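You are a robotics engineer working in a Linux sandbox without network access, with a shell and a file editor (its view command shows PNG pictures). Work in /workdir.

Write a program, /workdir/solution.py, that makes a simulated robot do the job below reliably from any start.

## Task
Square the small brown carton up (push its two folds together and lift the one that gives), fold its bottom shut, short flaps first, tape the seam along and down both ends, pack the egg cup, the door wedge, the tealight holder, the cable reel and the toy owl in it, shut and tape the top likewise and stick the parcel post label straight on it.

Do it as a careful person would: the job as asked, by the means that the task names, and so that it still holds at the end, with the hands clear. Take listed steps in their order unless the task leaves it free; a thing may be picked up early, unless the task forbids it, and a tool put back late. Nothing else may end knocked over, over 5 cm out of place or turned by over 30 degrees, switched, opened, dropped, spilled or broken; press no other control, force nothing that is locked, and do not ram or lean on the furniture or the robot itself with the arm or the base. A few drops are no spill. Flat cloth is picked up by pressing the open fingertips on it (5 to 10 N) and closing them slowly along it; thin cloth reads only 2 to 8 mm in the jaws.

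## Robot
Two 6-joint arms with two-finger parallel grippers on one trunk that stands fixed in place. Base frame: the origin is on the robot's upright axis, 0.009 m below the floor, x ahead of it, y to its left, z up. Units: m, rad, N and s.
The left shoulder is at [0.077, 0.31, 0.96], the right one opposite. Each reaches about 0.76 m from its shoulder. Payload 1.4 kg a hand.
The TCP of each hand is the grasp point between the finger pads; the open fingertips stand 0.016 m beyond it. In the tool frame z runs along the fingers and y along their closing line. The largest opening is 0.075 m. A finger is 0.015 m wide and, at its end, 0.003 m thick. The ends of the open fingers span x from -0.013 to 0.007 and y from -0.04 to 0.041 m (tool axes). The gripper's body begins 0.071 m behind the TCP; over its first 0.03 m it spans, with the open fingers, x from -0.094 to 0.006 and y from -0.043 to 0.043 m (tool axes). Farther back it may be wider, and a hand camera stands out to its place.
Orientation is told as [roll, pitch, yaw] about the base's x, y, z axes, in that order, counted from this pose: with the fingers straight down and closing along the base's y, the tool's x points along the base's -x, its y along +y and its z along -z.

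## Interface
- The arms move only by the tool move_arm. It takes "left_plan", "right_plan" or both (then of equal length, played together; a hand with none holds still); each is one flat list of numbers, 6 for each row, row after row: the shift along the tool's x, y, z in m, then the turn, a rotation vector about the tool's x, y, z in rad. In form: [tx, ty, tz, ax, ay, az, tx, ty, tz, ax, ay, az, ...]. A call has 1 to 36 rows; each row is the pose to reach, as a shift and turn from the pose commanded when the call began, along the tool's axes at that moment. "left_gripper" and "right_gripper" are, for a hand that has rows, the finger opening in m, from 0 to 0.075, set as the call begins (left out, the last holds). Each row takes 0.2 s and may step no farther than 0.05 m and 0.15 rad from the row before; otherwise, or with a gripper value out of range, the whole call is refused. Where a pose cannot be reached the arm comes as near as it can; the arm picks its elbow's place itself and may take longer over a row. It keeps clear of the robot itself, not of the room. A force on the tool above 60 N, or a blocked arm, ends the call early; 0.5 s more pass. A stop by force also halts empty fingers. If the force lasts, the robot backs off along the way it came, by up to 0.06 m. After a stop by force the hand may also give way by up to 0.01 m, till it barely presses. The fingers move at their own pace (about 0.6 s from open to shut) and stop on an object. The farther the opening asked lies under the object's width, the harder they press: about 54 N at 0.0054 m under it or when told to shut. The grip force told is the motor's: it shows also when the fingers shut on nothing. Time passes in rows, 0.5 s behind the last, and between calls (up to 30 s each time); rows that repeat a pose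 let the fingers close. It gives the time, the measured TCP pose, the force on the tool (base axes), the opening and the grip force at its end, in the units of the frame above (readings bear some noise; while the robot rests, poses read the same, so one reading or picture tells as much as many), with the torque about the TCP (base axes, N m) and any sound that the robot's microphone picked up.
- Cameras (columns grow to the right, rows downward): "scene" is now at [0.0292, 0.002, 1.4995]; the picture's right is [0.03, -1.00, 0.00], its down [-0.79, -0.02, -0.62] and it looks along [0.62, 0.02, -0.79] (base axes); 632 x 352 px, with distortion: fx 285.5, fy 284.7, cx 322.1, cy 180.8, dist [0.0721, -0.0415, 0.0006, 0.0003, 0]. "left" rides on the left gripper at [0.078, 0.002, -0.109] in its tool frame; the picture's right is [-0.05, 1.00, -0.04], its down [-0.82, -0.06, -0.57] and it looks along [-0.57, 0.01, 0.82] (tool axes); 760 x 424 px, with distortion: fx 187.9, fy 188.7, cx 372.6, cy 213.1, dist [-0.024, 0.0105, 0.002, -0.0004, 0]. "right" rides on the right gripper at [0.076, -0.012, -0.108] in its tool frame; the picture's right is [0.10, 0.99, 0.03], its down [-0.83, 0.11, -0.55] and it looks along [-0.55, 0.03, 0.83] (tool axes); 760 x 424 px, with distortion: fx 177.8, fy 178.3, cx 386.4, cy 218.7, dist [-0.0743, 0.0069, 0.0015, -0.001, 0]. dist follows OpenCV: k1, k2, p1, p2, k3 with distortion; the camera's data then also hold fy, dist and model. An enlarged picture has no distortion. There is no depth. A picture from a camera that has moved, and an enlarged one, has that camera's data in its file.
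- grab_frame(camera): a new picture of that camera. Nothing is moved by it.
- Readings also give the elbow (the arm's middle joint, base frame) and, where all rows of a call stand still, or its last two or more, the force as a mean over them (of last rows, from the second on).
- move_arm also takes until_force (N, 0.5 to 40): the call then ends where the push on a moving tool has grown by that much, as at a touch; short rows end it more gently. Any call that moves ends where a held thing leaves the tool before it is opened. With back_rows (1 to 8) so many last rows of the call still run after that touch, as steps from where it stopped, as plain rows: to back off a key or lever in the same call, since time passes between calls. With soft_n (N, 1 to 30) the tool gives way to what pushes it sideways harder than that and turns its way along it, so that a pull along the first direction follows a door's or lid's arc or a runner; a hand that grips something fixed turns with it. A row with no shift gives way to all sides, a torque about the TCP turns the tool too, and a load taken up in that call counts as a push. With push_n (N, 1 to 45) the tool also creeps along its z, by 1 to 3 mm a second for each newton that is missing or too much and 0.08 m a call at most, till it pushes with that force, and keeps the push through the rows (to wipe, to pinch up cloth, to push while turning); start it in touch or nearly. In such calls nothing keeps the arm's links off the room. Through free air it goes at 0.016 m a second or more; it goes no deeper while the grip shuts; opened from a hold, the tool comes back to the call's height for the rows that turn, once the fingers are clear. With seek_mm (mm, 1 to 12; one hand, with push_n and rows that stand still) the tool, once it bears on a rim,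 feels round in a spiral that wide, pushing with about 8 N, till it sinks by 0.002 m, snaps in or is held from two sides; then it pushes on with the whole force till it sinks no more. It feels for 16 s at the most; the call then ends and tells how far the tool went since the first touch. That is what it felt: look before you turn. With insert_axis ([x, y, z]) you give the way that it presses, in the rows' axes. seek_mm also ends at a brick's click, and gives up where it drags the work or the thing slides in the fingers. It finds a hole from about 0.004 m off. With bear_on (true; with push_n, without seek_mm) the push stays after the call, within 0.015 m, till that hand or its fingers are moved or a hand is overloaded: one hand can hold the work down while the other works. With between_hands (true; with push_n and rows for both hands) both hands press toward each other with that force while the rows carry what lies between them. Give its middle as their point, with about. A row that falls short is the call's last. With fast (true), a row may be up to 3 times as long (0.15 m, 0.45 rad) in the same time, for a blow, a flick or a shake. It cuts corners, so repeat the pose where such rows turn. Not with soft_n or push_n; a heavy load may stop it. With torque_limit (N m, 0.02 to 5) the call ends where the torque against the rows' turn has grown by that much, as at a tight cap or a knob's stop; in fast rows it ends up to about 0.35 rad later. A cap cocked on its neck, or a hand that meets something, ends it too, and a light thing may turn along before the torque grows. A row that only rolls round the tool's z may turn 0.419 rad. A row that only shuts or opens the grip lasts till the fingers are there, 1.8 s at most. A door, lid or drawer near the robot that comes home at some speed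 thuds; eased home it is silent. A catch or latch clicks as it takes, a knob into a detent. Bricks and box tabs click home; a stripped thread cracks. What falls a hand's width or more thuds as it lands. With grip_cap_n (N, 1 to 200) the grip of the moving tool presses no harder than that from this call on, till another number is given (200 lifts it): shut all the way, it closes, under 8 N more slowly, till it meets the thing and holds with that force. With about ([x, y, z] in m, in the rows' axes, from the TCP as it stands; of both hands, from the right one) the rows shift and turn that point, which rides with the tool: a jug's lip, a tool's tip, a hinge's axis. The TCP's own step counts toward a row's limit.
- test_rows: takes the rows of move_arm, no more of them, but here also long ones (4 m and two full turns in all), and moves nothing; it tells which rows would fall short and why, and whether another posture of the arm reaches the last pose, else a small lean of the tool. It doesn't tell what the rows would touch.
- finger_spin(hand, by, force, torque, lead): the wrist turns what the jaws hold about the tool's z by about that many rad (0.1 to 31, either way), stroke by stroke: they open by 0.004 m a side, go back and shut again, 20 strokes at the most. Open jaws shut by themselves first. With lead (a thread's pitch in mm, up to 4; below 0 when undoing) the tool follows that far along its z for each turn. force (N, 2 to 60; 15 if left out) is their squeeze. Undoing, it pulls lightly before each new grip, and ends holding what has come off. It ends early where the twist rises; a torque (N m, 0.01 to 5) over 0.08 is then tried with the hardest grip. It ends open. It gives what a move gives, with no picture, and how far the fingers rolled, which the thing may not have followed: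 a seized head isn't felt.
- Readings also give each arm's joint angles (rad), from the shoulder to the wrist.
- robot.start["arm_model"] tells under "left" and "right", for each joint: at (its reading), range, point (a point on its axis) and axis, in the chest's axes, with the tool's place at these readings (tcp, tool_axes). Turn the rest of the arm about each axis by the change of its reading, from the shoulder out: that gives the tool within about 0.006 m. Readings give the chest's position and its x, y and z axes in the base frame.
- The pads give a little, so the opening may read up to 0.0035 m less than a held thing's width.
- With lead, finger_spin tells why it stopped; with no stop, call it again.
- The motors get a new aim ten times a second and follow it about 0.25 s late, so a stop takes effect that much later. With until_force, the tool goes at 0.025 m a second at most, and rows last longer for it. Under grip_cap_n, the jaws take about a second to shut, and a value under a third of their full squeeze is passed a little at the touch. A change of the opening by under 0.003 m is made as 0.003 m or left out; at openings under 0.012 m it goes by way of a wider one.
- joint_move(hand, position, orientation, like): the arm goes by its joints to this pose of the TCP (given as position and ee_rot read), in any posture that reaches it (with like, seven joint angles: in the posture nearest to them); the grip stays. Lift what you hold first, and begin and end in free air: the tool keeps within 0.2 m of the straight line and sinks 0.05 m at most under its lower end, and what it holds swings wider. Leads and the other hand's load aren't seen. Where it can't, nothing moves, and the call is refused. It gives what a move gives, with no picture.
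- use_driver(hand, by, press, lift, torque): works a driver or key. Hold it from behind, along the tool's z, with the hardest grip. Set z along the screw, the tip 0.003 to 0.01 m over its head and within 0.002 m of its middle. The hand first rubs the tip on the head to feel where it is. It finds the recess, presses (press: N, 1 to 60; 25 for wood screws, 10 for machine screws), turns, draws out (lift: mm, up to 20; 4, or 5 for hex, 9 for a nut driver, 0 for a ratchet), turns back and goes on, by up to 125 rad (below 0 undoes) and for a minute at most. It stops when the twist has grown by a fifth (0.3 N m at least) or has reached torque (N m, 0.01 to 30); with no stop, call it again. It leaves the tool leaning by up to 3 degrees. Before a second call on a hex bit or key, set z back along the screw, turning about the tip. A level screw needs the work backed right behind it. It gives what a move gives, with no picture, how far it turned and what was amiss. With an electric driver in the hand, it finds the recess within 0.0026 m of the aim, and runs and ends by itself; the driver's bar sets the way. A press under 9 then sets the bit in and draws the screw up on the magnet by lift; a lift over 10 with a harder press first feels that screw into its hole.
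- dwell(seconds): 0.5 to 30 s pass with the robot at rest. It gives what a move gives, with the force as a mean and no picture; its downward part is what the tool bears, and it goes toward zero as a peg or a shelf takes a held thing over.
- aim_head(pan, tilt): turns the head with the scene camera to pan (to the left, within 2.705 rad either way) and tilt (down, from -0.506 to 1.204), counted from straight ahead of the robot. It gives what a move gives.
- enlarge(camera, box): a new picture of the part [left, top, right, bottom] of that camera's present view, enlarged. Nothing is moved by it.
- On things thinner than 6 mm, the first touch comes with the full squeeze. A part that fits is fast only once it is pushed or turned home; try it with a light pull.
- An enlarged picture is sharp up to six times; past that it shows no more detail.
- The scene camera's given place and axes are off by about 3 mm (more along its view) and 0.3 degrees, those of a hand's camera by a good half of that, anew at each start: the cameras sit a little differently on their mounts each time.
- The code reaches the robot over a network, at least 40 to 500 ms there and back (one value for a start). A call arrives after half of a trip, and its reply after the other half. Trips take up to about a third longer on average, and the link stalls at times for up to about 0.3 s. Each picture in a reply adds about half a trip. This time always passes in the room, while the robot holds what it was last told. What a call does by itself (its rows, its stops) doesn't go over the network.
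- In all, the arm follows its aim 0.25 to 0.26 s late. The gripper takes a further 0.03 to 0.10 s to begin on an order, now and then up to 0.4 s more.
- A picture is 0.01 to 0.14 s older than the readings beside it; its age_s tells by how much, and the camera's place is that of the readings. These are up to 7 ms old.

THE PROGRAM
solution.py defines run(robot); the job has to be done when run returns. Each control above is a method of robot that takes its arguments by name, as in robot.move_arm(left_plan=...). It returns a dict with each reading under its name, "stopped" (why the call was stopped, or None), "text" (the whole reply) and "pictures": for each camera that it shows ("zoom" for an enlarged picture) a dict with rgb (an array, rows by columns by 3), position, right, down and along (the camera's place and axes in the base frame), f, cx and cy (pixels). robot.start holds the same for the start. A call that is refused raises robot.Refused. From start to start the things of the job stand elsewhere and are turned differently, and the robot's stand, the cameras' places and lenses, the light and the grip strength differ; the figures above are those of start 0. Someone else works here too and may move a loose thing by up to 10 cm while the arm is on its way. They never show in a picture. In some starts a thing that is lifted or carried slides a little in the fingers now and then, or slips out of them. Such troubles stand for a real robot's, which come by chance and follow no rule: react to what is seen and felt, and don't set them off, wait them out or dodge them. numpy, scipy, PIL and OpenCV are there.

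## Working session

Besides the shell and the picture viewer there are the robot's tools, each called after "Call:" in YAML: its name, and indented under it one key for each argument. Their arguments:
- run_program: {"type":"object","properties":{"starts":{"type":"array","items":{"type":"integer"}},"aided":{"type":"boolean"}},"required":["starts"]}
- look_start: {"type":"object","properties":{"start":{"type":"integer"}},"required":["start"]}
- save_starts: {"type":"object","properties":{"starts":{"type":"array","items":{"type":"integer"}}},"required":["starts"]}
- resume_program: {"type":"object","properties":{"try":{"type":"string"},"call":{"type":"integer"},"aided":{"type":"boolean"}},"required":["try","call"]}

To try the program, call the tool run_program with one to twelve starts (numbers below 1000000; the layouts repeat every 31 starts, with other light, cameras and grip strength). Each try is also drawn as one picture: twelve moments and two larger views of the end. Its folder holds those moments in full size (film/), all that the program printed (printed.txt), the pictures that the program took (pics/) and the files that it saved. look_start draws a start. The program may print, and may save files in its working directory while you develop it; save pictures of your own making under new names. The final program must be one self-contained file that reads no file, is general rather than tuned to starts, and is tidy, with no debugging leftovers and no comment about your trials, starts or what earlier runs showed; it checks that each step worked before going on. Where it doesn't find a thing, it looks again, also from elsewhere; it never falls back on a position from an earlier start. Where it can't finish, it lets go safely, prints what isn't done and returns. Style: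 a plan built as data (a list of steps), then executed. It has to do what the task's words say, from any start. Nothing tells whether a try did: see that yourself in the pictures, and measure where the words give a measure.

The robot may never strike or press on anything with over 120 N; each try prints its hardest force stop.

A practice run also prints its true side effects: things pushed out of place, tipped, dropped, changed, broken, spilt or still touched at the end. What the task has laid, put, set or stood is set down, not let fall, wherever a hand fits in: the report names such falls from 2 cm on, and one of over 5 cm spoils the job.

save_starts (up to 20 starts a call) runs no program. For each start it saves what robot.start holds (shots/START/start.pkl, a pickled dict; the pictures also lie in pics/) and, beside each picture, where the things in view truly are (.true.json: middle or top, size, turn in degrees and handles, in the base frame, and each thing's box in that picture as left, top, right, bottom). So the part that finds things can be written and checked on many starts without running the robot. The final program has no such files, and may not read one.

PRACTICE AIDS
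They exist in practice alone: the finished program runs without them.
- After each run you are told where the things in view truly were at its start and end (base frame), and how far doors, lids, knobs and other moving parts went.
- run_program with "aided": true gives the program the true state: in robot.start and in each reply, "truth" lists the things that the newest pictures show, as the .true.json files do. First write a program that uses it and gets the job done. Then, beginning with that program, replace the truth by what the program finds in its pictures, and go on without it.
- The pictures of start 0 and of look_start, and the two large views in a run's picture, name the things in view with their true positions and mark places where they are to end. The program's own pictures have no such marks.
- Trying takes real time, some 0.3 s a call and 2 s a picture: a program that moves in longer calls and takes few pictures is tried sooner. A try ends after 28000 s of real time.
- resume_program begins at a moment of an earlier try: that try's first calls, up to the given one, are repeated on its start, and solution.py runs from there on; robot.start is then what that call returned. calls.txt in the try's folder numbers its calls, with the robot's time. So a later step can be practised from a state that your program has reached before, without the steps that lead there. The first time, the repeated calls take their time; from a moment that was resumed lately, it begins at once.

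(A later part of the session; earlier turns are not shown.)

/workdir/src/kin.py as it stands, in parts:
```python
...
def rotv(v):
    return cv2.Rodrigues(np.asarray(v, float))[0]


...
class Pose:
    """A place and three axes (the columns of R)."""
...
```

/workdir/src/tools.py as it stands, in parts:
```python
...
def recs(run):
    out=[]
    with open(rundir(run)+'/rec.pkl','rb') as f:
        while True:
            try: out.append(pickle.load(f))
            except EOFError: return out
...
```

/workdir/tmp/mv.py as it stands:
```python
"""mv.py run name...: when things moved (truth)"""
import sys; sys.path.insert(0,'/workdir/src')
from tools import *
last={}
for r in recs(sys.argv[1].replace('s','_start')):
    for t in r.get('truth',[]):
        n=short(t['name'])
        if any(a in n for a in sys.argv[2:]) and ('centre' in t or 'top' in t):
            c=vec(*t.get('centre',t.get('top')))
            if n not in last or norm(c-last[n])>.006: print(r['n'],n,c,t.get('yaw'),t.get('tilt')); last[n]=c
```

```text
start 1027: the program ran to its end; ended at 2687 s after 848 calls; force stops 0; side effects: none; picture: runs/074_start1027/film.png
truly, at the start (base frame, m): small brown carton middle [0.389, -0.209, 0.744], turned -91.0 degrees; egg cup middle [0.499, 0.111, 0.767], turned -57.0 degrees; small brown carton inside top [0.344, -0.208, 0.82], turned -91.0 degrees; door wedge middle [0.559, 0.078, 0.761], turned -157.0 degrees; tealight holder middle [0.44, 0.174, 0.761], turned 1.0 degrees; cable reel middle [0.552, 0.162, 0.759], turned -85.0 degrees; toy owl middle [0.5, 0.25, 0.765], turned -31.0 degrees; parcel post label middle [0.698, -0.034, 0.817], turned -88.0 degrees; small brown carton left bottom flap middle [0.305, -0.172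, 0.75], turned to 0.0 degrees (shut 90.0, open 0.0); small brown carton front bottom flap middle [0.3, -0.207, 0.744], turned to 0.0 degrees (shut 90.0, open 0.0); small brown carton left wall middle [0.39, -0.174, 0.75], turned to 2.0 degrees (shut 90.0, open 0.0); small brown carton left top flap middle [0.475, -0.175, 0.75], turned to 0.0 degrees (shut 90.0, open 0.0); small brown carton back bottom flap middle [0.297, -0.357, 0.753], turned to 0.0 degrees (shut 90.0, open 0.0); small brown carton front top flap middle [0.478, -0.21, 0.744], turned to 0.0 degrees (shut 90.0, open 0.0); small brown carton back wall middle [0.386, -0.358, 0.753], turned to 178.0 degrees (shut 90.0, open 0.0); small brown carton back top flap middle [0.475, -0.36, 0.753], turned to 0.0 degrees (shut 90.0, open 0.0)
truly, at the end (base frame, m): small brown carton middle [0.471, -0.187, 0.794], turned -89.0 degrees; parcel post label middle [0.361, -0.191, 0.847], turned -176.0 degrees; small brown carton right wall middle [0.396, -0.3, 0.794], turned to 90.2 degrees (shut 90.0, open 0.0); small brown carton right top flap middle [0.396, -0.262, 0.841], turned to 90.0 degrees (shut 90.0, open 0.0)
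truly, parts that move: small brown carton left bottom flap turns from 90 (shut) to 0 (open) degrees: 0 at the start, -0.1 to 157 on the way, 89.7 at the end; small brown carton front bottom flap turns from 90 (shut) to 0 (open) degrees: 0 at the start, -2 to 90.7 on the way, 90 at the end; small brown carton left wall turns from 90 (shut) to 0 (open) degrees: 2 at the start, 2 to 135 on the way, 90.2 at the end; small brown carton left top flap turns from 90 (shut) to 0 (open) degrees: 0 at the start, -1 to 142.4 on the way, 90 at the end; small brown carton back bottom flap turns from 90 (shut) to 0 (open) degrees: 0 at the start, -17.7 to 90.7 on the way, 90 at the end; small brown carton front top flap turns from 90 (shut) to 0 (open) degrees: 0 at the start, -1 to 90.3 on the way, 90.2 at the end; small brown carton back wall turns from 90 (shut) to 0 (open) degrees: 178 at the start, 45 to 178 on the way, 89.8 at the end; small brown carton back top flap turns from 90 (shut) to 0 (open) degrees: 0 at the start, -15.2 to 90.4 on the way, 90.3 at the end
square the carton up: the carton is not square
pack the tealight holder: the move was stopped: stopped in row 8 (left hand): the held thing left the tool; the commanded pose is now the measured one
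pack the tealight holder: the tealight holder has slipped out of the hand
pack the cable reel: the cable reel is not in the hand
put the tape gun back: the move was stopped: stopped in row 30 (right hand): the held thing left the tool; the commanded pose is now the measured one
The parcel is packed, taped and labelled.

start 1028: the program ran to its end; ended at 2623 s after 832 calls; force stops 0; side effects: none; picture: runs/074_start1028/film.png
truly, at the start (base frame, m): small brown carton middle [0.487, -0.072, 0.747], turned -75.0 degrees; egg cup middle [0.559, 0.182, 0.769], turned -156.0 degrees; small brown carton inside top [0.444, -0.084, 0.824], turned -75.0 degrees; door wedge middle [0.62, 0.312, 0.766], turned 145.0 degrees; tealight holder middle [0.576, 0.246, 0.764], turned 179.0 degrees; cable reel middle [0.67, 0.229, 0.762], turned 19.0 degrees; toy owl middle [0.653, 0.153, 0.769], turned -177.0 degrees; parcel post label middle [0.736, 0.014, 0.821], turned -95.0 degrees; small brown carton left bottom flap middle [0.396, -0.061, 0.754], turned to 0.0 degrees (shut 90.0, open 0.0); small brown carton front bottom flap middle [0.401, -0.096, 0.747], turned to 0.0 degrees (shut 90.0, open 0.0); small brown carton left wall middle [0.478, -0.039, 0.754], turned to 2.0 degrees (shut 90.0, open 0.0); small brown carton back bottom flap middle [0.441, -0.241, 0.756], turned to 0.0 degrees (shut 90.0, open 0.0); small brown carton back wall middle [0.527, -0.217, 0.756], turned to 178.0 degrees (shut 90.0, open 0.0); small brown carton left top flap middle [0.559, -0.016, 0.754], turned to 0.0 degrees (shut 90.0, open 0.0); small brown carton front top flap middle [0.573, -0.049, 0.747], turned to 0.0 degrees (shut 90.0, open 0.0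); small brown carton back top flap middle [0.612, -0.193, 0.756], turned to 0.0 degrees (shut 90.0, open 0.0)
truly, at the end (base frame, m): small brown carton middle [0.542, -0.192, 0.798], turned -90.0 degrees; small brown carton inside top [0.465, -0.192, 0.753], turned -90.0 degrees; parcel post label middle [0.437, -0.199, 0.85], turned -179.0 degrees
truly, parts that move: small brown carton left bottom flap turns from 90 (shut) to 0 (open) degrees: 0 at the start, -1.3 to 152.5 on the way, 89.7 at the end; small brown carton front bottom flap turns from 90 (shut) to 0 (open) degrees: 0 at the start, -1.2 to 90.6 on the way, 90 at the end; small brown carton left wall turns from 90 (shut) to 0 (open) degrees: 2 at the start, 2 to 135 on the way, 88.6 at the end; small brown carton back bottom flap turns from 90 (shut) to 0 (open) degrees: 0 at the start, -16.5 to 90.6 on the way, 90 at the end; small brown carton back wall turns from 90 (shut) to 0 (open) degrees: 178 at the start, 45 to 178 on the way, 91.4 at the end; small brown carton left top flap turns from 90 (shut) to 0 (open) degrees: 0 at the start, -1.5 to 146.3 on the way, 90 at the end; small brown carton front top flap turns from 90 (shut) to 0 (open) degrees: 0 at the start, -4.2 to 90.4 on the way, 90.2 at the end; small brown carton back top flap turns from 90 (shut) to 0 (open) degrees: 0 at the start, -21 to 90.5 on the way, 90.3 at the end
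The parcel is packed, taped and labelled.

start 1029: the program ran to its end; ended at 2447 s after 778 calls; force stops 0; side effects: none; picture: runs/074_start1029/film.png
truly, at the start (base frame, m): small brown carton middle [0.425, -0.142, 0.747], turned -108.0 degrees; egg cup middle [0.553, 0.073, 0.771], turned -117.0 degrees; small brown carton inside top [0.382, -0.128, 0.823], turned -108.0 degrees; door wedge middle [0.495, 0.215, 0.765], turned -164.0 degrees; tealight holder middle [0.479, 0.135, 0.765], turned 154.0 degrees; cable reel middle [0.552, 0.139, 0.762], turned 97.0 degrees; toy owl middle [0.485, 0.058, 0.77], turned -80.0 degrees; parcel post label middle [0.663, -0.077, 0.82], turned -96.0 degrees; small brown carton left bottom flap middle [0.354, -0.083, 0.753], turned to 0.0 degrees (shut 90.0, open 0.0); small brown carton front bottom flap middle [0.34, -0.115, 0.747], turned to 0.0 degrees (shut 90.0, open 0.0); small brown carton left wall middle [0.435, -0.108, 0.753], turned to 2.0 degrees (shut 90.0, open 0.0); small brown carton back bottom flap middle [0.295, -0.258, 0.756], turned to 0.0 degrees (shut 90.0, open 0.0); small brown carton back wall middle [0.379, -0.285, 0.756], turned to 178.0 degrees (shut 90.0, open 0.0); small brown carton right bottom flap middle [0.288, -0.292, 0.749], turned to -0.0 degrees (shut 90.0, open 0.0); small brown carton left top flap middle [0.516, -0.134, 0.753], turned to 0.0 degrees (shut 90.0, open 0.0); small brown carton front top flap middle [0.509, -0.168, 0.747], turned to 0.0 degrees (shut 90.0, open 0.0)
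truly, at the end (base frame, m): small brown carton middle [0.486, -0.184, 0.797], turned -91.0 degrees; parcel post label middle [0.378, -0.183, 0.851], turned 180.0 degrees; blue tape gun middle [0.426, -0.52, 0.774], turned -34.0 degrees; small brown carton right wall middle [0.407, -0.295, 0.797], turned to 89.8 degrees (shut 90.0, open 0.0); small brown carton right top flap middle [0.408, -0.256, 0.844], turned to 90.0 degrees (shut 90.0, open 0.0)
truly, parts that move: small brown carton left bottom flap turns from 90 (shut) to 0 (open) degrees: 0 at the start, -1.2 to 157.4 on the way, 89.7 at the end; small brown carton front bottom flap turns from 90 (shut) to 0 (open) degrees: 0 at the start, -0.3 to 90.5 on the way, 90 at the end; small brown carton left wall turns from 90 (shut) to 0 (open) degrees: 2 at the start, 2 to 135 on the way, 89.8 at the end; small brown carton back bottom flap turns from 90 (shut) to 0 (open) degrees: 0 at the start, -17.5 to 90.4 on the way, 90 at the end; small brown carton back wall turns from 90 (shut) to 0 (open) degrees: 178 at the start, 45 to 178 on the way, 90.2 at the end; small brown carton right bottom flap turns from 90 (shut) to 0 (open) degrees: -0 at the start, -0 to 151 on the way, 89.7 at the end; small brown carton left top flap turns from 90 (shut) to 0 (open) degrees: 0 at the start, 0 to 135.2 on the way, 90 at the end; small brown carton front top flap turns from 90 (shut) to 0 (open) degrees: 0 at the start, -0.2 to 90.3 on the way, 89.7 at the end
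The parcel is packed, taped and labelled.

start 1030: the program ran to its end; ended at 2713 s after 937 calls; force stops 0; side effects: none; picture: runs/074_start1030/film.png
truly, at the start (base frame, m): small brown carton middle [0.413, -0.189, 0.741], turned -119.0 degrees; egg cup middle [0.413, 0.156, 0.764], turned 114.0 degrees; small brown carton inside top [0.374, -0.167, 0.818], turned -119.0 degrees; door wedge middle [0.425, 0.228, 0.759], turned -5.0 degrees; tealight holder middle [0.503, 0.107, 0.758], turned 173.0 degrees; cable reel middle [0.49, 0.177, 0.755], turned -173.0 degrees; toy owl middle [0.45, 0.077, 0.764], turned 8.0 degrees; parcel post label middle [0.629, -0.154, 0.814], turned -96.0 degrees; small brown carton front bottom flap middle [0.335, -0.145, 0.741], turned to 0.0 degrees (shut 90.0, open 0.0); small brown carton back bottom flap middle [0.262, -0.276, 0.75], turned to 0.0 degrees (shut 90.0, open 0.0); small brown carton left bottom flap middle [0.356, -0.117, 0.747], turned to 0.0 degrees (shut 90.0, open 0.0); small brown carton back wall middle [0.339, -0.319, 0.75], turned to 178.0 degrees (shut 90.0, open 0.0); small brown carton left wall middle [0.43, -0.158, 0.747], turned to 2.0 degrees (shut 90.0, open 0.0); small brown carton right bottom flap middle [0.248, -0.308, 0.744], turned to -0.0 degrees (shut 90.0, open 0.0); small brown carton front top flap middle [0.49, -0.232, 0.741], turned to 0.0 degrees (shut 90.0, open 0.0); small brown carton left top flap middle [0.504, -0.2, 0.747], turned to 0.0 degrees (shut 90.0, open 0.0)
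truly, at the end (base frame, m): small brown carton middle [0.469, -0.189, 0.792], turned -100.0 degrees; cable reel middle [0.436, -0.117, 0.759], turned 13.0 degrees; parcel post label middle [0.382, -0.164, 0.844], turned -12.0 degrees; small brown carton right wall middle [0.374, -0.287, 0.792], turned to 89.9 degrees (shut 90.0, open 0.0); small brown carton right top flap middle [0.381, -0.249, 0.838], turned to 89.9 degrees (shut 90.0, open 0.0)
truly, parts that move: small brown carton front bottom flap turns from 90 (shut) to 0 (open) degrees: 0 at the start, -2 to 90.7 on the way, 90 at the end; small brown carton back bottom flap turns from 90 (shut) to 0 (open) degrees: 0 at the start, -15 to 90.7 on the way, 90 at the end; small brown carton left bottom flap turns from 90 (shut) to 0 (open) degrees: 0 at the start, -0.6 to 146.7 on the way, 89.7 at the end; small brown carton back wall turns from 90 (shut) to 0 (open) degrees: 178 at the start, 45 to 178 on the way, 90.1 at the end; small brown carton left wall turns from 90 (shut) to 0 (open) degrees: 2 at the start, 2 to 135 on the way, 89.9 at the end; small brown carton right bottom flap turns from 90 (shut) to 0 (open) degrees: -0 at the start, -0.1 to 156.3 on the way, 89.7 at the end; small brown carton front top flap turns from 90 (shut) to 0 (open) degrees: 0 at the start, -3.6 to 90.4 on the way, 90 at the end; small brown carton left top flap turns from 90 (shut) to 0 (open) degrees: 0 at the start, 0 to 144.8 on the way, 89.9 at the end
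lay the tape gun aside: the move was stopped: out of reach
stick the label on: the carton has been moved
stick the label on: the label does not lie straight on the carton
stick the label on: the label does not lie straight on the carton
stick the label on: the label has stayed on its feeder
stick the label on: the label has stayed on its feeder
The parcel is packed, taped and labelled.

start 1032: the program ran to its end; ended at 2848 s after 925 calls; force stops 0; side effects: none; picture: runs/074_start1032/film.png
truly, at the start (base frame, m): small brown carton middle [0.377, -0.269, 0.735], turned -77.0 degrees; egg cup middle [0.506, 0.015, 0.759], turned 179.0 degrees; small brown carton inside top [0.334, -0.279, 0.812], turned -77.0 degrees; door wedge middle [0.578, -0.016, 0.754], turned 75.0 degrees; tealight holder middle [0.408, -0.077, 0.753], turned -83.0 degrees; cable reel middle [0.503, -0.077, 0.75], turned -20.0 degrees; toy owl middle [0.398, -0.005, 0.756], turned 76.0 degrees; parcel post label middle [0.628, -0.236, 0.809], turned -86.0 degrees; small brown carton front bottom flap middle [0.29, -0.289, 0.735], turned to 0.0 degrees (shut 90.0, open 0.0); small brown carton left bottom flap middle [0.286, -0.254, 0.742], turned to 0.0 degrees (shut 90.0, open 0.0); small brown carton back bottom flap middle [0.323, -0.435, 0.744], turned to 0.0 degrees (shut 90.0, open 0.0); small brown carton left wall middle [0.369, -0.235, 0.742], turned to 2.0 degrees (shut 90.0, open 0.0); small brown carton back wall middle [0.41, -0.416, 0.744], turned to 178.0 degrees (shut 90.0, open 0.0); small brown carton left top flap middle [0.452, -0.216, 0.742], turned to 0.0 degrees (shut 90.0, open 0.0); small brown carton front top flap middle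 [0.464, -0.25, 0.735], turned to 0.0 degrees (shut 90.0, open 0.0); small brown carton back top flap middle [0.496, -0.396, 0.744], turned to 0.0 degrees (shut 90.0, open 0.0)
truly, at the end (base frame, m): small brown carton middle [0.47, -0.271, 0.786], turned -88.0 degrees; small brown carton inside top [0.393, -0.274, 0.741], turned -88.0 degrees; tealight holder middle [0.422, -0.333, 0.756], turned -80.0 degrees; cable reel middle [0.413, -0.222, 0.753], turned -2.0 degrees; toy owl middle [0.354, -0.303, 0.758], turned -9.0 degrees; parcel post label middle [0.362, -0.268, 0.839], turned 3.0 degrees; small brown carton right top flap middle [0.397, -0.347, 0.833], turned to 90.0 degrees (shut 90.0, open 0.0); small brown carton back top flap middle [0.355, -0.275, 0.836], turned to 90.3 degrees (shut 90.0, open 0.0); small brown carton right wall middle [0.398, -0.386, 0.786], turned to 90.0 degrees (shut 90.0, open 0.0); small brown carton back wall middle [0.317, -0.277, 0.786], turned to 90.0 degrees (shut 90.0, open 0.0); small brown carton front top flap middle [0.432, -0.272, 0.836], turned to 90.2 degrees (shut 90.0, open 0.0)
truly, parts that move: small brown carton front bottom flap turns from 90 (shut) to 0 (open) degrees: 0 at the start, -0.3 to 90.5 on the way, 90 at the end; small brown carton left bottom flap turns from 90 (shut) to 0 (open) degrees: 0 at the start, -0.4 to 141.7 on the way, 89.7 at the end; small brown carton back bottom flap turns from 90 (shut) to 0 (open) degrees: 0 at the start, -10.7 to 90.5 on the way, 90 at the end; small brown carton left wall turns from 90 (shut) to 0 (open) degrees: 2 at the start, 2 to 135 on the way, 90 at the end; small brown carton back wall turns from 90 (shut) to 0 (open) degrees: 178 at the start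, 45 to 178 on the way, 90 at the end; small brown carton left top flap turns from 90 (shut) to 0 (open) degrees: 0 at the start, 0 to 134.7 on the way, 90 at the end; small brown carton front top flap turns from 90 (shut) to 0 (open) degrees: 0 at the start, -0.3 to 90.4 on the way, 90.2 at the end; small brown carton back top flap turns from 90 (shut) to 0 (open) degrees: 0 at the start, -16.7 to 90.4 on the way, 90.3 at the end
tape the bottom seam from one end: the move was stopped: stopped in row 20 (right hand): the held thing left the tool; the commanded pose is now the measured one
tape the bottom seam from one end: the move was stopped: stopped in row 4 (right hand): the held thing left the tool; the commanded pose is now the measured one
tape the bottom seam from one end: the move was stopped: stopped in row 21 (left hand): the arm was blocked (hand on something outside); the commanded pose is now the measured one
tape the bottom seam from one end: the move was stopped: out of reach
tape the bottom seam from one end: the tape gun is not in the hand
tape the bottom seam from one end: the move was stopped: out of reach
tape the bottom seam from the other end: the roller has slipped off the edge
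The parcel is packed, taped and labelled.

start 1037: the program ran to its end; ended at 2420 s after 814 calls; force stops 0; side effects: none; picture: runs/074_start1037/film.png
truly, at the start (base frame, m): small brown carton middle [0.467, -0.302, 0.741], turned -70.0 degrees; egg cup middle [0.52, -0.054, 0.763], turned 133.0 degrees; small brown carton inside top [0.425, -0.317, 0.818], turned -70.0 degrees; door wedge middle [0.648, 0.027, 0.759], turned -66.0 degrees; tealight holder middle [0.596, -0.036, 0.76], turned 25.0 degrees; cable reel middle [0.563, 0.032, 0.757], turned 98.0 degrees; toy owl middle [0.499, 0.046, 0.763], turned 29.0 degrees; parcel post label middle [0.716, -0.222, 0.815], turned -65.0 degrees; small brown carton left bottom flap middle [0.375, -0.298, 0.748], turned to 0.0 degrees (shut 90.0, open 0.0); small brown carton front bottom flap middle [0.384, -0.333, 0.741], turned to 0.0 degrees (shut 90.0, open 0.0); small brown carton left wall middle [0.454, -0.269, 0.748], turned to 2.0 degrees (shut 90.0, open 0.0); small brown carton back bottom flap middle [0.436, -0.473, 0.75], turned to 0.0 degrees (shut 90.0, open 0.0); small brown carton back wall middle [0.519, -0.442, 0.75], turned to 178.0 degrees (shut 90.0, open 0.0); small brown carton left top flap middle [0.534, -0.239, 0.748], turned to 0.0 degrees (shut 90.0, open 0.0); small brown carton front top flap middle [0.55, -0.271, 0.741], turned to 0.0 degrees (shut 90.0, open 0.0); small brown carton back top flap middle [0.602, -0.411, 0.75], turned to 0.0 degrees (shut 90.0, open 0.0)
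truly, at the end (base frame, m): small brown carton middle [0.457, -0.242, 0.792], turned -91.0 degrees; small brown carton inside top [0.38, -0.241, 0.747], turned -91.0 degrees; toy owl middle [0.337, -0.274, 0.766], turned -6.0 degrees; parcel post label middle [0.405, -0.238, 0.844], turned 1.0 degrees; small brown carton right top flap middle [0.379, -0.315, 0.839], turned to 90.0 degrees (shut 90.0, open 0.0); small brown carton right wall middle [0.379, -0.353, 0.792], turned to 89.8 degrees (shut 90.0, open 0.0); small brown carton back top flap middle [0.342, -0.241, 0.842], turned to 90.2 degrees (shut 90.0, open 0.0); small brown carton back wall middle [0.304, -0.241, 0.792], turned to 90.2 degrees (shut 90.0, open 0.0)
truly, parts that move: small brown carton left bottom flap turns from 90 (shut) to 0 (open) degrees: 0 at the start, -0.3 to 146.4 on the way, 89.7 at the end; small brown carton front bottom flap turns from 90 (shut) to 0 (open) degrees: 0 at the start, -1.7 to 90.4 on the way, 90 at the end; small brown carton left wall turns from 90 (shut) to 0 (open) degrees: 2 at the start, 2 to 135 on the way, 89.8 at the end; small brown carton back bottom flap turns from 90 (shut) to 0 (open) degrees: 0 at the start, -17.2 to 90.4 on the way, 90 at the end; small brown carton back wall turns from 90 (shut) to 0 (open) degrees: 178 at the start, 45 to 178 on the way, 90.2 at the end; small brown carton left top flap turns from 90 (shut) to 0 (open) degrees: 0 at the start, -1.7 to 134.5 on the way, 90 at the end; small brown carton front top flap turns from 90 (shut) to 0 (open) degrees: 0 at the start, -0.7 to 90.3 on the way, 90.3 at the end; small brown carton back top flap turns from 90 (shut) to 0 (open) degrees: 0 at the start, -12.1 to 90.3 on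 the way, 90.2 at the end
fold the long top flaps: the move was stopped: stopped in row 22 (left hand): the held thing left the tool; the commanded pose is now the measured one
turn the carton end for end: the move was stopped: stopped in row 3 (right hand): the arm was blocked; the commanded pose is now the measured one
The parcel is packed, taped and labelled.

start 1045: the program ran to its end; ended at 2300 s after 728 calls; force stops 0; side effects: none; picture: runs/074_start1045/film.png
truly, at the start (base frame, m): small brown carton middle [0.393, -0.171, 0.732], turned -75.0 degrees; egg cup middle [0.484, 0.1, 0.753], turned 12.0 degrees; small brown carton inside top [0.35, -0.183, 0.808], turned -75.0 degrees; door wedge middle [0.343, 0.149, 0.749], turned 41.0 degrees; tealight holder middle [0.37, 0.08, 0.75], turned -138.0 degrees; cable reel middle [0.426, 0.146, 0.746], turned 11.0 degrees; toy owl middle [0.447, 0.05, 0.753], turned -59.0 degrees; parcel post label middle [0.629, -0.025, 0.805], turned -102.0 degrees; small brown carton left bottom flap middle [0.302, -0.16, 0.738], turned to 0.0 degrees (shut 90.0, open 0.0); small brown carton front bottom flap middle [0.307, -0.195, 0.732], turned to 0.0 degrees (shut 90.0, open 0.0); small brown carton left wall middle [0.384, -0.137, 0.738], turned to 2.0 degrees (shut 90.0, open 0.0); order tray middle [0.415, 0.115, 0.738], turned -121.0 degrees; small brown carton back bottom flap middle [0.347, -0.339, 0.741], turned to 0.0 degrees (shut 90.0, open 0.0); small brown carton back wall middle [0.432, -0.316, 0.741], turned to 178.0 degrees (shut 90.0, open 0.0); small brown carton left top flap middle [0.465, -0.115, 0.738], turned to 0.0 degrees (shut 90.0, open 0.0); small brown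 carton front top flap middle [0.478, -0.148, 0.732], turned to 0.0 degrees (shut 90.0, open 0.0)
truly, at the end (base frame, m): small brown carton middle [0.47, -0.182, 0.782], turned -85.0 degrees; parcel post label middle [0.358, -0.193, 0.836], turned -175.0 degrees; small brown carton right top flap middle [0.4, -0.259, 0.829], turned to 90.0 degrees (shut 90.0, open 0.0); small brown carton right wall middle [0.402, -0.297, 0.782], turned to 91.6 degrees (shut 90.0, open 0.0); small brown carton back wall middle [0.316, -0.19, 0.782], turned to 88.4 degrees (shut 90.0, open 0.0)
truly, parts that move: small brown carton left bottom flap turns from 90 (shut) to 0 (open) degrees: 0 at the start, -0.7 to 151.6 on the way, 89.7 at the end; small brown carton front bottom flap turns from 90 (shut) to 0 (open) degrees: 0 at the start, -0.3 to 90.4 on the way, 90 at the end; small brown carton left wall turns from 90 (shut) to 0 (open) degrees: 2 at the start, 2 to 135 on the way, 91.6 at the end; small brown carton back bottom flap turns from 90 (shut) to 0 (open) degrees: 0 at the start, -15.6 to 90.4 on the way, 90 at the end; small brown carton back wall turns from 90 (shut) to 0 (open) degrees: 178 at the start, 45 to 178 on the way, 88.4 at the end; small brown carton left top flap turns from 90 (shut) to 0 (open) degrees: 0 at the start, -1.5 to 143 on the way, 90 at the end; small brown carton front top flap turns from 90 (shut) to 0 (open) degrees: 0 at the start, -1.1 to 90.3 on the way, 90.2 at the end; small brown carton back top flap turns from 90 (shut) to 0 (open) degrees: 0 at the start, -14.3 to 90.4 on the way, 90.3 at the end
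The parcel is packed, taped and labelled.

start 1048: the program ran to its end; ended at 1477 s after 512 calls; force stops 0; side effects: none; picture: runs/074_start1048/film.png
truly, at the start (base frame, m): small brown carton middle [0.502, -0.166, 0.738], turned -102.0 degrees; egg cup middle [0.568, 0.148, 0.762], turned -91.0 degrees; small brown carton inside top [0.459, -0.156, 0.815], turned -102.0 degrees; door wedge middle [0.62, 0.126, 0.758], turned -123.0 degrees; tealight holder middle [0.48, 0.115, 0.757], turned -164.0 degrees; cable reel middle [0.538, 0.093, 0.753], turned -146.0 degrees; toy owl middle [0.479, 0.214, 0.759], turned 14.0 degrees; parcel post label middle [0.753, -0.085, 0.812], turned -91.0 degrees; small brown carton front bottom flap middle [0.416, -0.147, 0.738], turned to 0.0 degrees (shut 90.0, open 0.0); small brown carton left bottom flap middle [0.427, -0.114, 0.745], turned to 0.0 degrees (shut 90.0, open 0.0); small brown carton back bottom flap middle [0.385, -0.294, 0.747], turned to 0.0 degrees (shut 90.0, open 0.0); small brown carton left wall middle [0.51, -0.131, 0.745], turned to 2.0 degrees (shut 90.0, open 0.0); small brown carton back wall middle [0.472, -0.312, 0.747], turned to 178.0 degrees (shut 90.0, open 0.0); small brown carton left top flap middle [0.593, -0.149, 0.745], turned to 0.0 degrees (shut 90.0, open 0.0); small brown carton front top flap middle [0.589, -0.184, 0.738], turned to 0.0 degrees (shut 90.0, open 0.0); small brown carton back top flap middle [0.559, -0.331, 0.747], turned to 0.0 degrees (shut 90.0, open 0.0)
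truly, at the end (base frame, m): small brown carton middle [0.639, -0.26, 0.789], turned 90.0 degrees; egg cup middle [0.568, 0.148, 0.762], turned -91.0 degrees; small brown carton inside top [0.716, -0.26, 0.744], turned 90.0 degrees; door wedge middle [0.62, 0.126, 0.758], turned -123.0 degrees; tealight holder middle [0.48, 0.115, 0.757], turned -164.0 degrees; cable reel middle [0.538, 0.093, 0.753], turned -146.0 degrees; parcel post label middle [0.753, -0.085, 0.812], turned -91.0 degrees; blue tape gun middle [0.462, -0.656, 0.765], turned -105.0 degrees
truly, parts that move: small brown carton front bottom flap turns from 90 (shut) to 0 (open) degrees: 0 at the start, -1.5 to 90.7 on the way, 90.6 at the end; small brown carton left bottom flap turns from 90 (shut) to 0 (open) degrees: 0 at the start, -0.1 to 143.5 on the way, 93.6 at the end; small brown carton back bottom flap turns from 90 (shut) to 0 (open) degrees: 0 at the start, -15.6 to 90.7 on the way, 90.6 at the end; small brown carton left wall turns from 90 (shut) to 0 (open) degrees: 2 at the start, 2 to 135 on the way, 90.1 at the end; small brown carton back wall turns from 90 (shut) to 0 (open) degrees: 178 at the start, 45 to 178 on the way, 89.9 at the end; small brown carton left top flap turns from 90 (shut) to 0 (open) degrees: 0 at the start, 0 to 1.1 on the way, 0.4 at the end; small brown carton front top flap turns from 90 (shut) to 0 (open) degrees: 0 at the start, -1.7 to 2 on the way, 1 at the end; small brown carton back top flap turns from 90 (shut) to 0 (open) degrees: 0 at the start, -0.2 to 3.4 on the way, -0.2 at the end
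tape the bottom seam from one end: the tape has not stuck to the end
tape the bottom seam from one end: the move was stopped: stopped in row 4 (right hand): the held thing left the tool; the commanded pose is now the measured one
tape the bottom seam from the other end: the move was stopped: stopped in row 20 (right hand): the held thing left the tool; the commanded pose is now the measured one
pack the egg cup: the left arm cannot reach there
pack the egg cup: the left arm cannot reach there
pack the egg cup: the left arm cannot reach there
pack the egg cup: the left arm cannot reach there
pack the egg cup: the left arm cannot reach there
pack the egg cup: the left arm cannot reach there
pack the egg cup: the left arm cannot reach there
pack the egg cup: the left arm cannot reach there
pack the egg cup: the left arm cannot reach there
pack the egg cup: the left arm cannot reach there
Not done: pack the egg cup; pack the door wedge; pack the tealight holder; pack the cable reel; pack the toy owl; fold the short top flaps; fold the long top flaps; tape the top seam from one end; turn the carton end for end; tape the top seam from the other end; stick the label on; put the tape gun back.

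start 1052: the program ran to its end; ended at 2297 s after 731 calls; force stops 0; side effects: none; picture: runs/074_start1052/film.png
truly, at the start (base frame, m): small brown carton middle [0.419, -0.26, 0.733], turned -90.0 degrees; egg cup middle [0.476, -0.035, 0.758], turned -42.0 degrees; small brown carton inside top [0.374, -0.26, 0.81], turned -90.0 degrees; door wedge middle [0.589, 0.042, 0.751], turned -61.0 degrees; tealight holder middle [0.511, 0.079, 0.75], turned -79.0 degrees; cable reel middle [0.539, 0.008, 0.747], turned 138.0 degrees; toy owl middle [0.458, 0.04, 0.754], turned -49.0 degrees; parcel post label middle [0.643, -0.214, 0.806], turned -94.0 degrees; small brown carton left bottom flap middle [0.334, -0.225, 0.739], turned to 0.0 degrees (shut 90.0, open 0.0); small brown carton front bottom flap middle [0.33, -0.26, 0.733], turned to 0.0 degrees (shut 90.0, open 0.0); small brown carton left wall middle [0.419, -0.225, 0.739], turned to 2.0 degrees (shut 90.0, open 0.0); small brown carton back bottom flap middle [0.329, -0.41, 0.742], turned to 0.0 degrees (shut 90.0, open 0.0); small brown carton back wall middle [0.418, -0.41, 0.742], turned to 178.0 degrees (shut 90.0, open 0.0); small brown carton left top flap middle [0.504, -0.225, 0.739], turned to 0.0 degrees (shut 90.0, open 0.0); small brown carton front top flap middle [0.508, -0.261, 0.733], turned to 0.0 degrees (shut 90.0, open 0.0); small brown carton back top flap middle [0.507, -0.41, 0.742], turned to 0.0 degrees (shut 90.0, open 0.0)
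truly, at the end (base frame, m): small brown carton middle [0.458, -0.241, 0.784], turned -94.0 degrees; small brown carton inside top [0.381, -0.236, 0.739], turned -94.0 degrees; door wedge middle [0.335, -0.181, 0.754], turned 94.0 degrees; tealight holder middle [0.405, -0.287, 0.754], turned 130.0 degrees; cable reel middle [0.402, -0.181, 0.75], turned 151.0 degrees; toy owl middle [0.337, -0.276, 0.757], turned -137.0 degrees; parcel post label middle [0.356, -0.231, 0.836], turned -4.0 degrees; small brown carton right top flap middle [0.377, -0.309, 0.83], turned to 90.0 degrees (shut 90.0, open 0.0); small brown carton right wall middle [0.374, -0.348, 0.784], turned to 90.2 degrees (shut 90.0, open 0.0); small brown carton back top flap middle [0.342, -0.233, 0.834], turned to 90.3 degrees (shut 90.0, open 0.0); small brown carton back wall middle [0.304, -0.231, 0.783], turned to 89.8 degrees (shut 90.0, open 0.0); blue tape gun middle [0.426, -0.646, 0.76], turned -3.0 degrees; small brown carton right bottom flap middle [0.377, -0.309, 0.737], turned to 89.7 degrees (shut 90.0, open 0.0)
truly, parts that move: small brown carton left bottom flap turns from 90 (shut) to 0 (open) degrees: 0 at the start, -1.9 to 145.6 on the way, 89.7 at the end; small brown carton front bottom flap turns from 90 (shut) to 0 (open) degrees: 0 at the start, -0.7 to 90.5 on the way, 90 at the end; small brown carton left wall turns from 90 (shut) to 0 (open) degrees: 2 at the start, 2 to 135 on the way, 90.2 at the end; small brown carton back bottom flap turns from 90 (shut) to 0 (open) degrees: 0 at the start, -11.3 to 90.5 on the way, 90 at the end; small brown carton back wall turns from 90 (shut) to 0 (open) degrees: 178 at the start, 45 to 178 on the way, 89.8 at the end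; small brown carton left top flap turns from 90 (shut) to 0 (open) degrees: 0 at the start, -1.3 to 139.1 on the way, 90 at the end; small brown carton front top flap turns from 90 (shut) to 0 (open) degrees: 0 at the start, -0.1 to 90.3 on the way, 90.1 at the end; small brown carton back top flap turns from 90 (shut) to 0 (open) degrees: 0 at the start, -14.8 to 90.5 on the way, 90.3 at the end
The parcel is packed, taped and labelled.
```

```bash
cd /workdir; ./lg 074_start1024 170 | grep -av '^carton\|^ true\|^>>' | grep -a -A32 'pack the toy owl attempt 0'; cd tmp; python3 mv.py 074s1024 owl; cd ..; echo; ./lg 074_start1048 190 | grep -a -A48 'turn the carton over attempt 0' | grep -av '^ true'
```

```text
===== pack the toy owl attempt 0 call 529 t 1618.6 cpu 54
item toy owl [0.408 0.149 0.762] 0.0017
choose grip_for_packing r [255, 22] 1150.23 [1.3 1000 ]
pass over left (255, 16, 0) [0.04 0.22]
item toy owl [0.408 0.149 0.762] 0.0016
item toy owl [0.408 0.150 0.762] 0.0022
hover toy owl [0 0 0] 0.0
take left toy owl 0.041 0.042 [2 -1 0]
item toy owl [0.433 -0.119 0.758] 0.0026
choose grip_for_packing r [120, 22] 0.00 
item toy owl [0.433 -0.119 0.758] 0.0026
item toy owl [0.431 -0.117 0.758] 0.0026
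hover toy owl [-2 2 0] 0.0
take right toy owl 0.041 0.043 [6 2 1]
 !! heard: thud | stopped in row 8 (right hand): the held thing left the tool; the commanded pose is now the measured one
XXXXX the move was stopped: stopped in row 8 (right hand): the held thing left the tool; the commanded pose is now the measured one call 556
===== pack the toy owl attempt 1 call 560 t 1693.9 cpu 56
item toy owl None 1.0000
packed? toy owl [] (([-0.208, -0.211, -0.723]), 0)
item toy owl None 1.0000
item toy owl None 1.0000
item toy owl None 1.0000
item toy owl None 1.0000
item toy owl None 1.0000
item toy owl None 1.0000
XXXXX the toy owl is not to be seen call 579
===== pack the toy owl attempt 2 call 582 t 1753.0 cpu 59
item toy owl None 1.0000
packed? toy owl [] (([-0.208, -0.21 , -0.723]), 0)
item toy owl None 1.0000
item toy owl None 1.0000
item toy owl None 1.0000
item toy owl None 1.0000
1 toy owl [0.43  0.13  0.763] 103.0 0
418 toy owl [0.421 0.122 0.763] 106.0 0
419 toy owl [0.408 0.13  0.763] 107.0 0
434 toy owl [0.402 0.138 0.763] 105.0 0
513 toy owl [0.409 0.15  0.763] 105.0 0
538 toy owl [0.406 0.152 0.826] 107.0 1
539 toy owl [ 0.435 -0.116  0.816] -102.0 10
540 toy owl [ 0.434 -0.118  0.761] -102.0 8
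554 toy owl [ 0.445 -0.114  0.759] -101.0 0
555 toy owl [ 0.437 -0.118  0.82 ] -101.0 2
556 toy owl [ 0.157 -0.159  0.067] 69.0 0

===== turn the carton over attempt 0 call 456 t 1421.0 cpu 59
carton [0.458 -0.192 0.866] yaw -89.6 corner 90.0 [0 8 0 2 90 90 90 90] share 0.74 cover 0.99 off [0 0 0]
quarter turns 0
carton [0.458 -0.192 0.866] yaw -89.5 corner 90.1 [0 1 0 0 90 90 90 90] share 0.77 cover 0.99 off [0 0 0]
steer 3.3 l 1,0,0,0,0,0 r 1,1,1,1,1,0
carton [0.458 -0.192 0.866] yaw -89.5 corner 90.1 [0 1 -1 0 90 90 90 90] share 0.71 cover 0.99 off [0 0 0]
>> (0, [([-2, -4, 17]), ([-4, 6, -2])]) [0.1 -6.8 -2.7] [0.2 7.7 0.3] [0.541, -0.195, 0.863] 90.0 90
>> (5, [([2, -7, 64]), ([-3, 4, 4])]) [0 -6.5 -6.3] [1.8 8.2 -1.2] [0.545, -0.261, 0.823] 89.0 47
carton [0.453 -0.254 0.818] yaw -91.6 corner 90.1 [0 1 0 0 90 90 90 90] share 0.16 cover -0.12 off [-10 0 0]
carton [0.758 -0.260 0.818] yaw -90.9 corner 90.1 [-3 3 0 1 90 90 90 90] share 0.61 cover 0.98 off [295 -6 0]
carton [0.710 -0.255 0.866] yaw -90.8 corner 91.1 [2 -3 1 0 90 90 90 90] share 0.69 cover 0.99 off [247 -1 48]
quarter turns 2
carton [0.71 -0.257 0.792] yaw -90.7 corner 90.4 [90 90 90 90 0 1 0 0] share 0.80 cover 0.99 off [-1 -1 0]
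carton [0.71 -0.257 0.792] yaw -90.8 corner 90.4 [90 90 90 90 0 1 0 0] share 0.82 cover 0.99 off [0 0 0]
quarter turns 2
carton [0.71 -0.257 0.792] yaw -90.7 corner 90.4 [90 90 90 90 0 1 0 0] share 0.82 cover 0.99 off [0 0 0]
===== pack the egg cup attempt 0 call 470 t 1455.0 cpu 62
XXXXX the left arm cannot reach there call 470
>> [1.3 0.6 3.8] [-0.6 0.3 -1.7] [0.639, -0.26, 0.789] 90.0 90
carton [0.71 -0.257 0.792] yaw -90.7 corner 90.4 [90 90 90 90 0 1 0 0] share 0.81 cover 0.99 off [0 0 0]
===== pack the egg cup attempt 1 call 473 t 1457.4 cpu 62
item egg cup [0.563 0.152 0.765] 0.0012
XXXXX the left arm cannot reach there call 474
>> [1.8 0.6 3.2] [-0.1 0 0 ] [0.639, -0.26, 0.789] 90.0 90
carton [0.71 -0.257 0.792] yaw -90.7 corner 90.4 [90 90 90 90 0 1 0 0] share 0.82 cover 0.99 off [0 0 0]
===== pack the egg cup attempt 2 call 477 t 1458.8 cpu 62
item egg cup [0.563 0.151 0.765] 0.0012
XXXXX the left arm cannot reach there call 478
>> [1.9 0.6 3.2] [0 0 0] [0.639, -0.26, 0.789] 90.0 90
carton [0.71 -0.257 0.792] yaw -90.7 corner 90.4 [90 90 90 90 0 1 0 0] share 0.83 cover 0.99 off [0 0 0]
===== pack the egg cup attempt 3 call 482 t 1461.5 cpu 63
item egg cup [0.563 0.152 0.765] 0.0012
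XXXXX the left arm cannot reach there call 483
>> [2 1.4 6.8] [0 0 0] [0.639, -0.26, 0.789] 90.0 90
carton [0.71 -0.257 0.792] yaw -90.7 corner 90.4 [90 90 90 90 0 1 0 0] share 0.82 cover 0.99 off [0 0 0]
===== pack the egg cup attempt 3 call 486 t 1462.9 cpu 63
item egg cup [0.563 0.152 0.765] 0.0012
XXXXX the left arm cannot reach there call 487
>> [1.7 0.4 1.6] [0 0 0] [0.639, -0.26, 0.789] 90.0 90
```

```bash
cd /workdir && for r in runs/06[78]_start* runs/070_start* runs/072_start* runs/074_start*; do b=$(basename $r); ./lg $b 200 | grep -a -A2 '^>> (0, ' | tr -d '()[],>' | awk -v b=$b 'NR%4==1{a=$2" "$3" "$4" | "$5" "$6" "$7} NR%4==2{printf "%s  %s  ->  %s %s %s | %s %s %s  tilt %s", b,a,$2,$3,$4,$5,$6,$7,$18} NR%4==3{print "  x",$2,"cover",$(NF-4)}'; done; cat > tmp/t2.py <<'E'
import sys; sys.path.insert(0,'/workdir/src')
from tools import *
for r in recs('074_start1024'):
    if r['n']==556:
        s=Pose(*r['sent']['right']); w=np.array(r['args']['right_plan']).reshape(-1,6)
        for k in w: print(s*Pose(k[:3],rotv(k[3:])))
        print(r['right_position'])
E
python3 tmp/t2.py; ./lg 074_start1024 200 | grep -a spots
```

```text
068_start0  2 -2 7 | -3 3 -2  ->  6 1 5 | -4 7 2  tilt 5  x 0.480 cover 0.94
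068_start1  1 -2 5 | -3 3 -2  ->  11 -1 41 | -1 6 10  tilt 34  x 0.485 cover 0.99
068_start16  -2 -1 4 | -1 4 -3  ->  2 -4 50 | 0 4 12  tilt 48  x 0.449 cover -0.01
068_start17  -3 -2 -4 | -2 2 -1  ->  -8 -4 10 | 1 3 11  tilt 0  x 0.448 cover 0.99
068_start18  -1 0 1 | -2 2 -1  ->  -3 -3 7 | -2 2 3  tilt 2  x 0.457 cover 0.99
068_start20  1 -3 5 | -2 3 0  ->  -6 -4 10 | -3 2 1  tilt 0  x 0.441 cover 1.00
068_start21  0 -2 3 | -3 2 0  ->  -5 -4 7 | -2 0 2  tilt 0  x 0.454 cover 1.00
068_start25  3 -3 17 | -2 3 -3  ->  12 0 27 | -6 8 -2  tilt 90  x 0.538 cover 0.97
068_start25  2 -3 17 | -3 3 -3  ->  21 -9 88 | -6 13 0  tilt 52  x 0.461 cover -0.03
068_start26  0 -3 5 | -2 3 -1  ->  3 -2 5 | -1 6 5  tilt 3  x 0.456 cover 0.91
068_start27  -1 -1 4 | -3 1 -1  ->  -1 -2 7 | -3 3 1  tilt 1  x 0.453 cover 1.00
070_start16  0 -4 9 | -4 4 -3  ->  -10 -5 8 | -2 3 11  tilt 1  x 0.446 cover 1.00
070_start22  0 -2 5 | -5 7 1  ->  -16 -9 8 | 1 4 16  tilt 3  x 0.444 cover 1.00
070_start25  0 -3 8 | -5 4 -3  ->  0 -4 9 | -6 4 1  tilt 1  x 0.473 cover 0.91
070_start28  3 0 8 | -3 5 1  ->  -2 0 15 | 2 5 14  tilt 34  x 0.428 cover 0.64
070_start29  -1 0 0 | -2 2 4  ->  -8 -2 11 | 3 1 10  tilt 1  x 0.448 cover 0.99
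070_start30  2 -1 5 | -5 1 -2  ->  -10 -3 7 | -2 -2 4  tilt 0  x 0.454 cover 0.98
070_start31  1 -3 6 | -1 4 -2  ->  -14 -5 7 | 2 1 6  tilt 0  x 0.481 cover 0.96
070_start36  0 -1 4 | -3 3 -2  ->  -11 -4 5 | -1 0 7  tilt 0  x 0.455 cover 0.99
070_start50  1 -3 6 | -5 6 -1  ->  -14 -6 6 | 0 0 7  tilt 0  x 0.467 cover 0.96
070_start54  1 0 5 | -2 2 -1  ->  -10 -3 12 | -1 -2 4  tilt 0  x 0.453 cover 0.99
070_start58  1 -1 3 | -3 2 -1  ->  -13 -4 12 | 1 0 13  tilt 14  x 0.430 cover 0.99
072_start1012  2 0 4 | -3 4 1  ->  -11 -3 5 | -1 0 8  tilt 0  x 0.452 cover 0.99
072_start1013  0 -2 3 | -5 6 1  ->  -13 -6 9 | 0 1 11  tilt 0  x 0.448 cover 1.00
072_start1014  0 -3 5 | -7 4 -1  ->  -12 -6 11 | -4 0 3  tilt 33  x 0.411 cover 0.67
072_start1015  5 -3 9 | -2 0 -2  ->  -6 -5 8 | 1 -2 3  tilt 0  x 0.450 cover 0.99
072_start1016  1 -2 6 | -7 5 -1  ->  -1 -18 50 | -10 25 13  tilt 23  x 0.480 cover 0.52
072_start1017  -2 -4 9 | -4 5 0  ->  -16 -6 11 | -1 2 5  tilt 1  x 0.460 cover 0.96
072_start1018  0 -2 6 | -3 5 -1  ->  -14 -5 4 | 0 3 10  tilt 0  x 0.441 cover 0.95
072_start1019  0 -3 4 | -3 3 2  ->  -14 -6 12 | -1 0 5  tilt 4  x 0.441 cover 0.99
072_start1020  2 -1 4 | -2 4 0  ->  -14 -6 5 | -1 2 5  tilt 1  x 0.446 cover 0.99
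072_start1021  -3 -1 5 | -3 3 0  ->  -16 -6 15 | 1 -1 12  tilt 0  x 0.439 cover 1.00
072_start1022  1 1 3 | -4 6 0  ->  stops so far: | 2    tilt   x -16 cover 0.453
072_start1023  3 -1 5 | -4 1 -3  ->  -10 -1 4 | 2 -4 8  tilt 0  x 0.484 cover 0.92
074_start1024  0 -1 3 | -3 3 -1  ->  -14 -4 3 | 0 1 5  tilt 0  x 0.456 cover 1.00
074_start1025  1 -1 4 | -3 4 1  ->  -14 -6 10 | 1 0 8  tilt 0  x 0.449 cover 1.00
074_start1026  -2 0 1 | -1 0 -1  ->  -16 -3 11 | 2 -1 10  tilt 1  x 0.452 cover 0.99
074_start1027  0 -2 3 | -2 4 -1  ->  -15 -6 9 | 2 0 9  tilt 0  x 0.454 cover 0.99
074_start1028  2 -1 6 | -4 2 -5  ->  -11 -2 -1 | 2 0 13  tilt 0  x 0.468 cover 1.00
074_start1029  1 -1 5 | -4 5 0  ->  -12 -6 10 | 2 1 16  tilt 2  x 0.441 cover 0.99
074_start1030  1 1 3 | 4 8 -16  ->  -15 -2 1 | 10 5 7  tilt 0  x 0.459 cover 0.99
074_start1032  2 -1 8 | 0 1 -3  ->  stops so far: | 1    tilt   x -13 cover 0.444
074_start1037  1 -1 5 | -2 3 -1  ->  -17 -5 3 | 1 -1 7  tilt 0  x 0.451 cover 1.00
074_start1045  -1 -2 4 | -3 5 1  ->  -14 -6 5 | 2 1 9  tilt 0  x 0.449 cover 0.99
074_start1048  -2 -4 17 | -4 6 -2  ->  2 -7 64 | -3 4 4  tilt 47  x 0.453 cover -0.12
074_start1052  0 -1 6 | -3 2 -4  ->  1 0 12 | 0 3 7  tilt 4  x 0.461 cover 0.99
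[0.4379 -0.1164 0.8329 | 0.1 -21.8 -61.8]
[0.4332 -0.1191 0.8401 | -1.6 -20.1 -56.6]
[0.4285 -0.1221 0.8474 | -3.0 -18.4 -51.6]
[0.4239 -0.1253 0.8549 | -4.0 -16.7 -46.6]
[0.4194 -0.1288 0.8625 | -4.7 -14.9 -41.6]
[0.4150 -0.1325 0.8701 | -5.1 -13.1 -36.8]
[0.4108 -0.1364 0.8777 | -5.3 -11.4 -31.9]
[0.4068 -0.1405 0.8854 | -5.1 -9.9 -27.1]
[0.4030 -0.1448 0.8930 | -4.7 -8.4 -22.3]
[0.3994 -0.1492 0.9005 | -4.1 -7.2 -17.4]
[0.3960 -0.1537 0.9079 | -3.3 -6.1 -12.6]
[0.3929 -0.1583 0.9153 | -2.4 -5.2 -7.7]
[0.3899 -0.1630 0.9225 | -1.3 -4.6 -2.8]
[0.3872 -0.1676 0.9295 | -0.2 -4.3 2.1]
[0.3847 -0.1722 0.9364 | 1.0 -4.2 7.0]
[0.3825 -0.1768 0.9432 | 2.1 -4.4 12.0]
[0.3805 -0.1812 0.9497 | 3.2 -4.9 16.9]
[0.3787 -0.1855 0.9562 | 4.3 -5.6 21.8]
[0.3772 -0.1896 0.9625 | 5.2 -6.5 26.8]
[0.3758 -0.1935 0.9686 | 6.0 -7.7 31.7]
[0.3766 -0.2026 0.9688 | 6.2 -8.5 35.6]
[0.3775 -0.2114 0.9689 | 6.4 -9.4 39.6]
[0.3785 -0.2200 0.9690 | 6.4 -10.4 43.6]
[0.3795 -0.2283 0.9691 | 6.3 -11.5 47.5]
[0.3805 -0.2363 0.9691 | 6.0 -12.6 51.5]
[0.3816 -0.2441 0.9691 | 5.6 -13.8 55.5]
[0.3826 -0.2514 0.9691 | 5.0 -15.0 59.6]
[0.3841 -0.2581 0.9691 | 4.1 -16.2 63.8]
[0.3855 -0.2644 0.9691 | 3.0 -17.4 68.1]
[0.3870 -0.2704 0.9692 | 1.8 -18.5 72.5]
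[0.3885 -0.2760 0.9694 | 0.3 -19.5 76.9]
[0.3900 -0.2814 0.9697 | -1.4 -20.4 81.3]
[0.3915 -0.2864 0.9701 | -3.3 -21.1 85.9]
[0.3930 -0.2912 0.9707 | -5.3 -21.7 90.4]
[0.3944 -0.2956 0.9714 | -7.5 -22.1 95.0]
[0.3957 -0.2997 0.9723 | -9.8 -22.3 99.7]
[0.4092, -0.1363, 0.8788]
table [0.313 -0.963 0.739 179.0] spots [0.435 -0.21 ] [0.42 -0.33]
```

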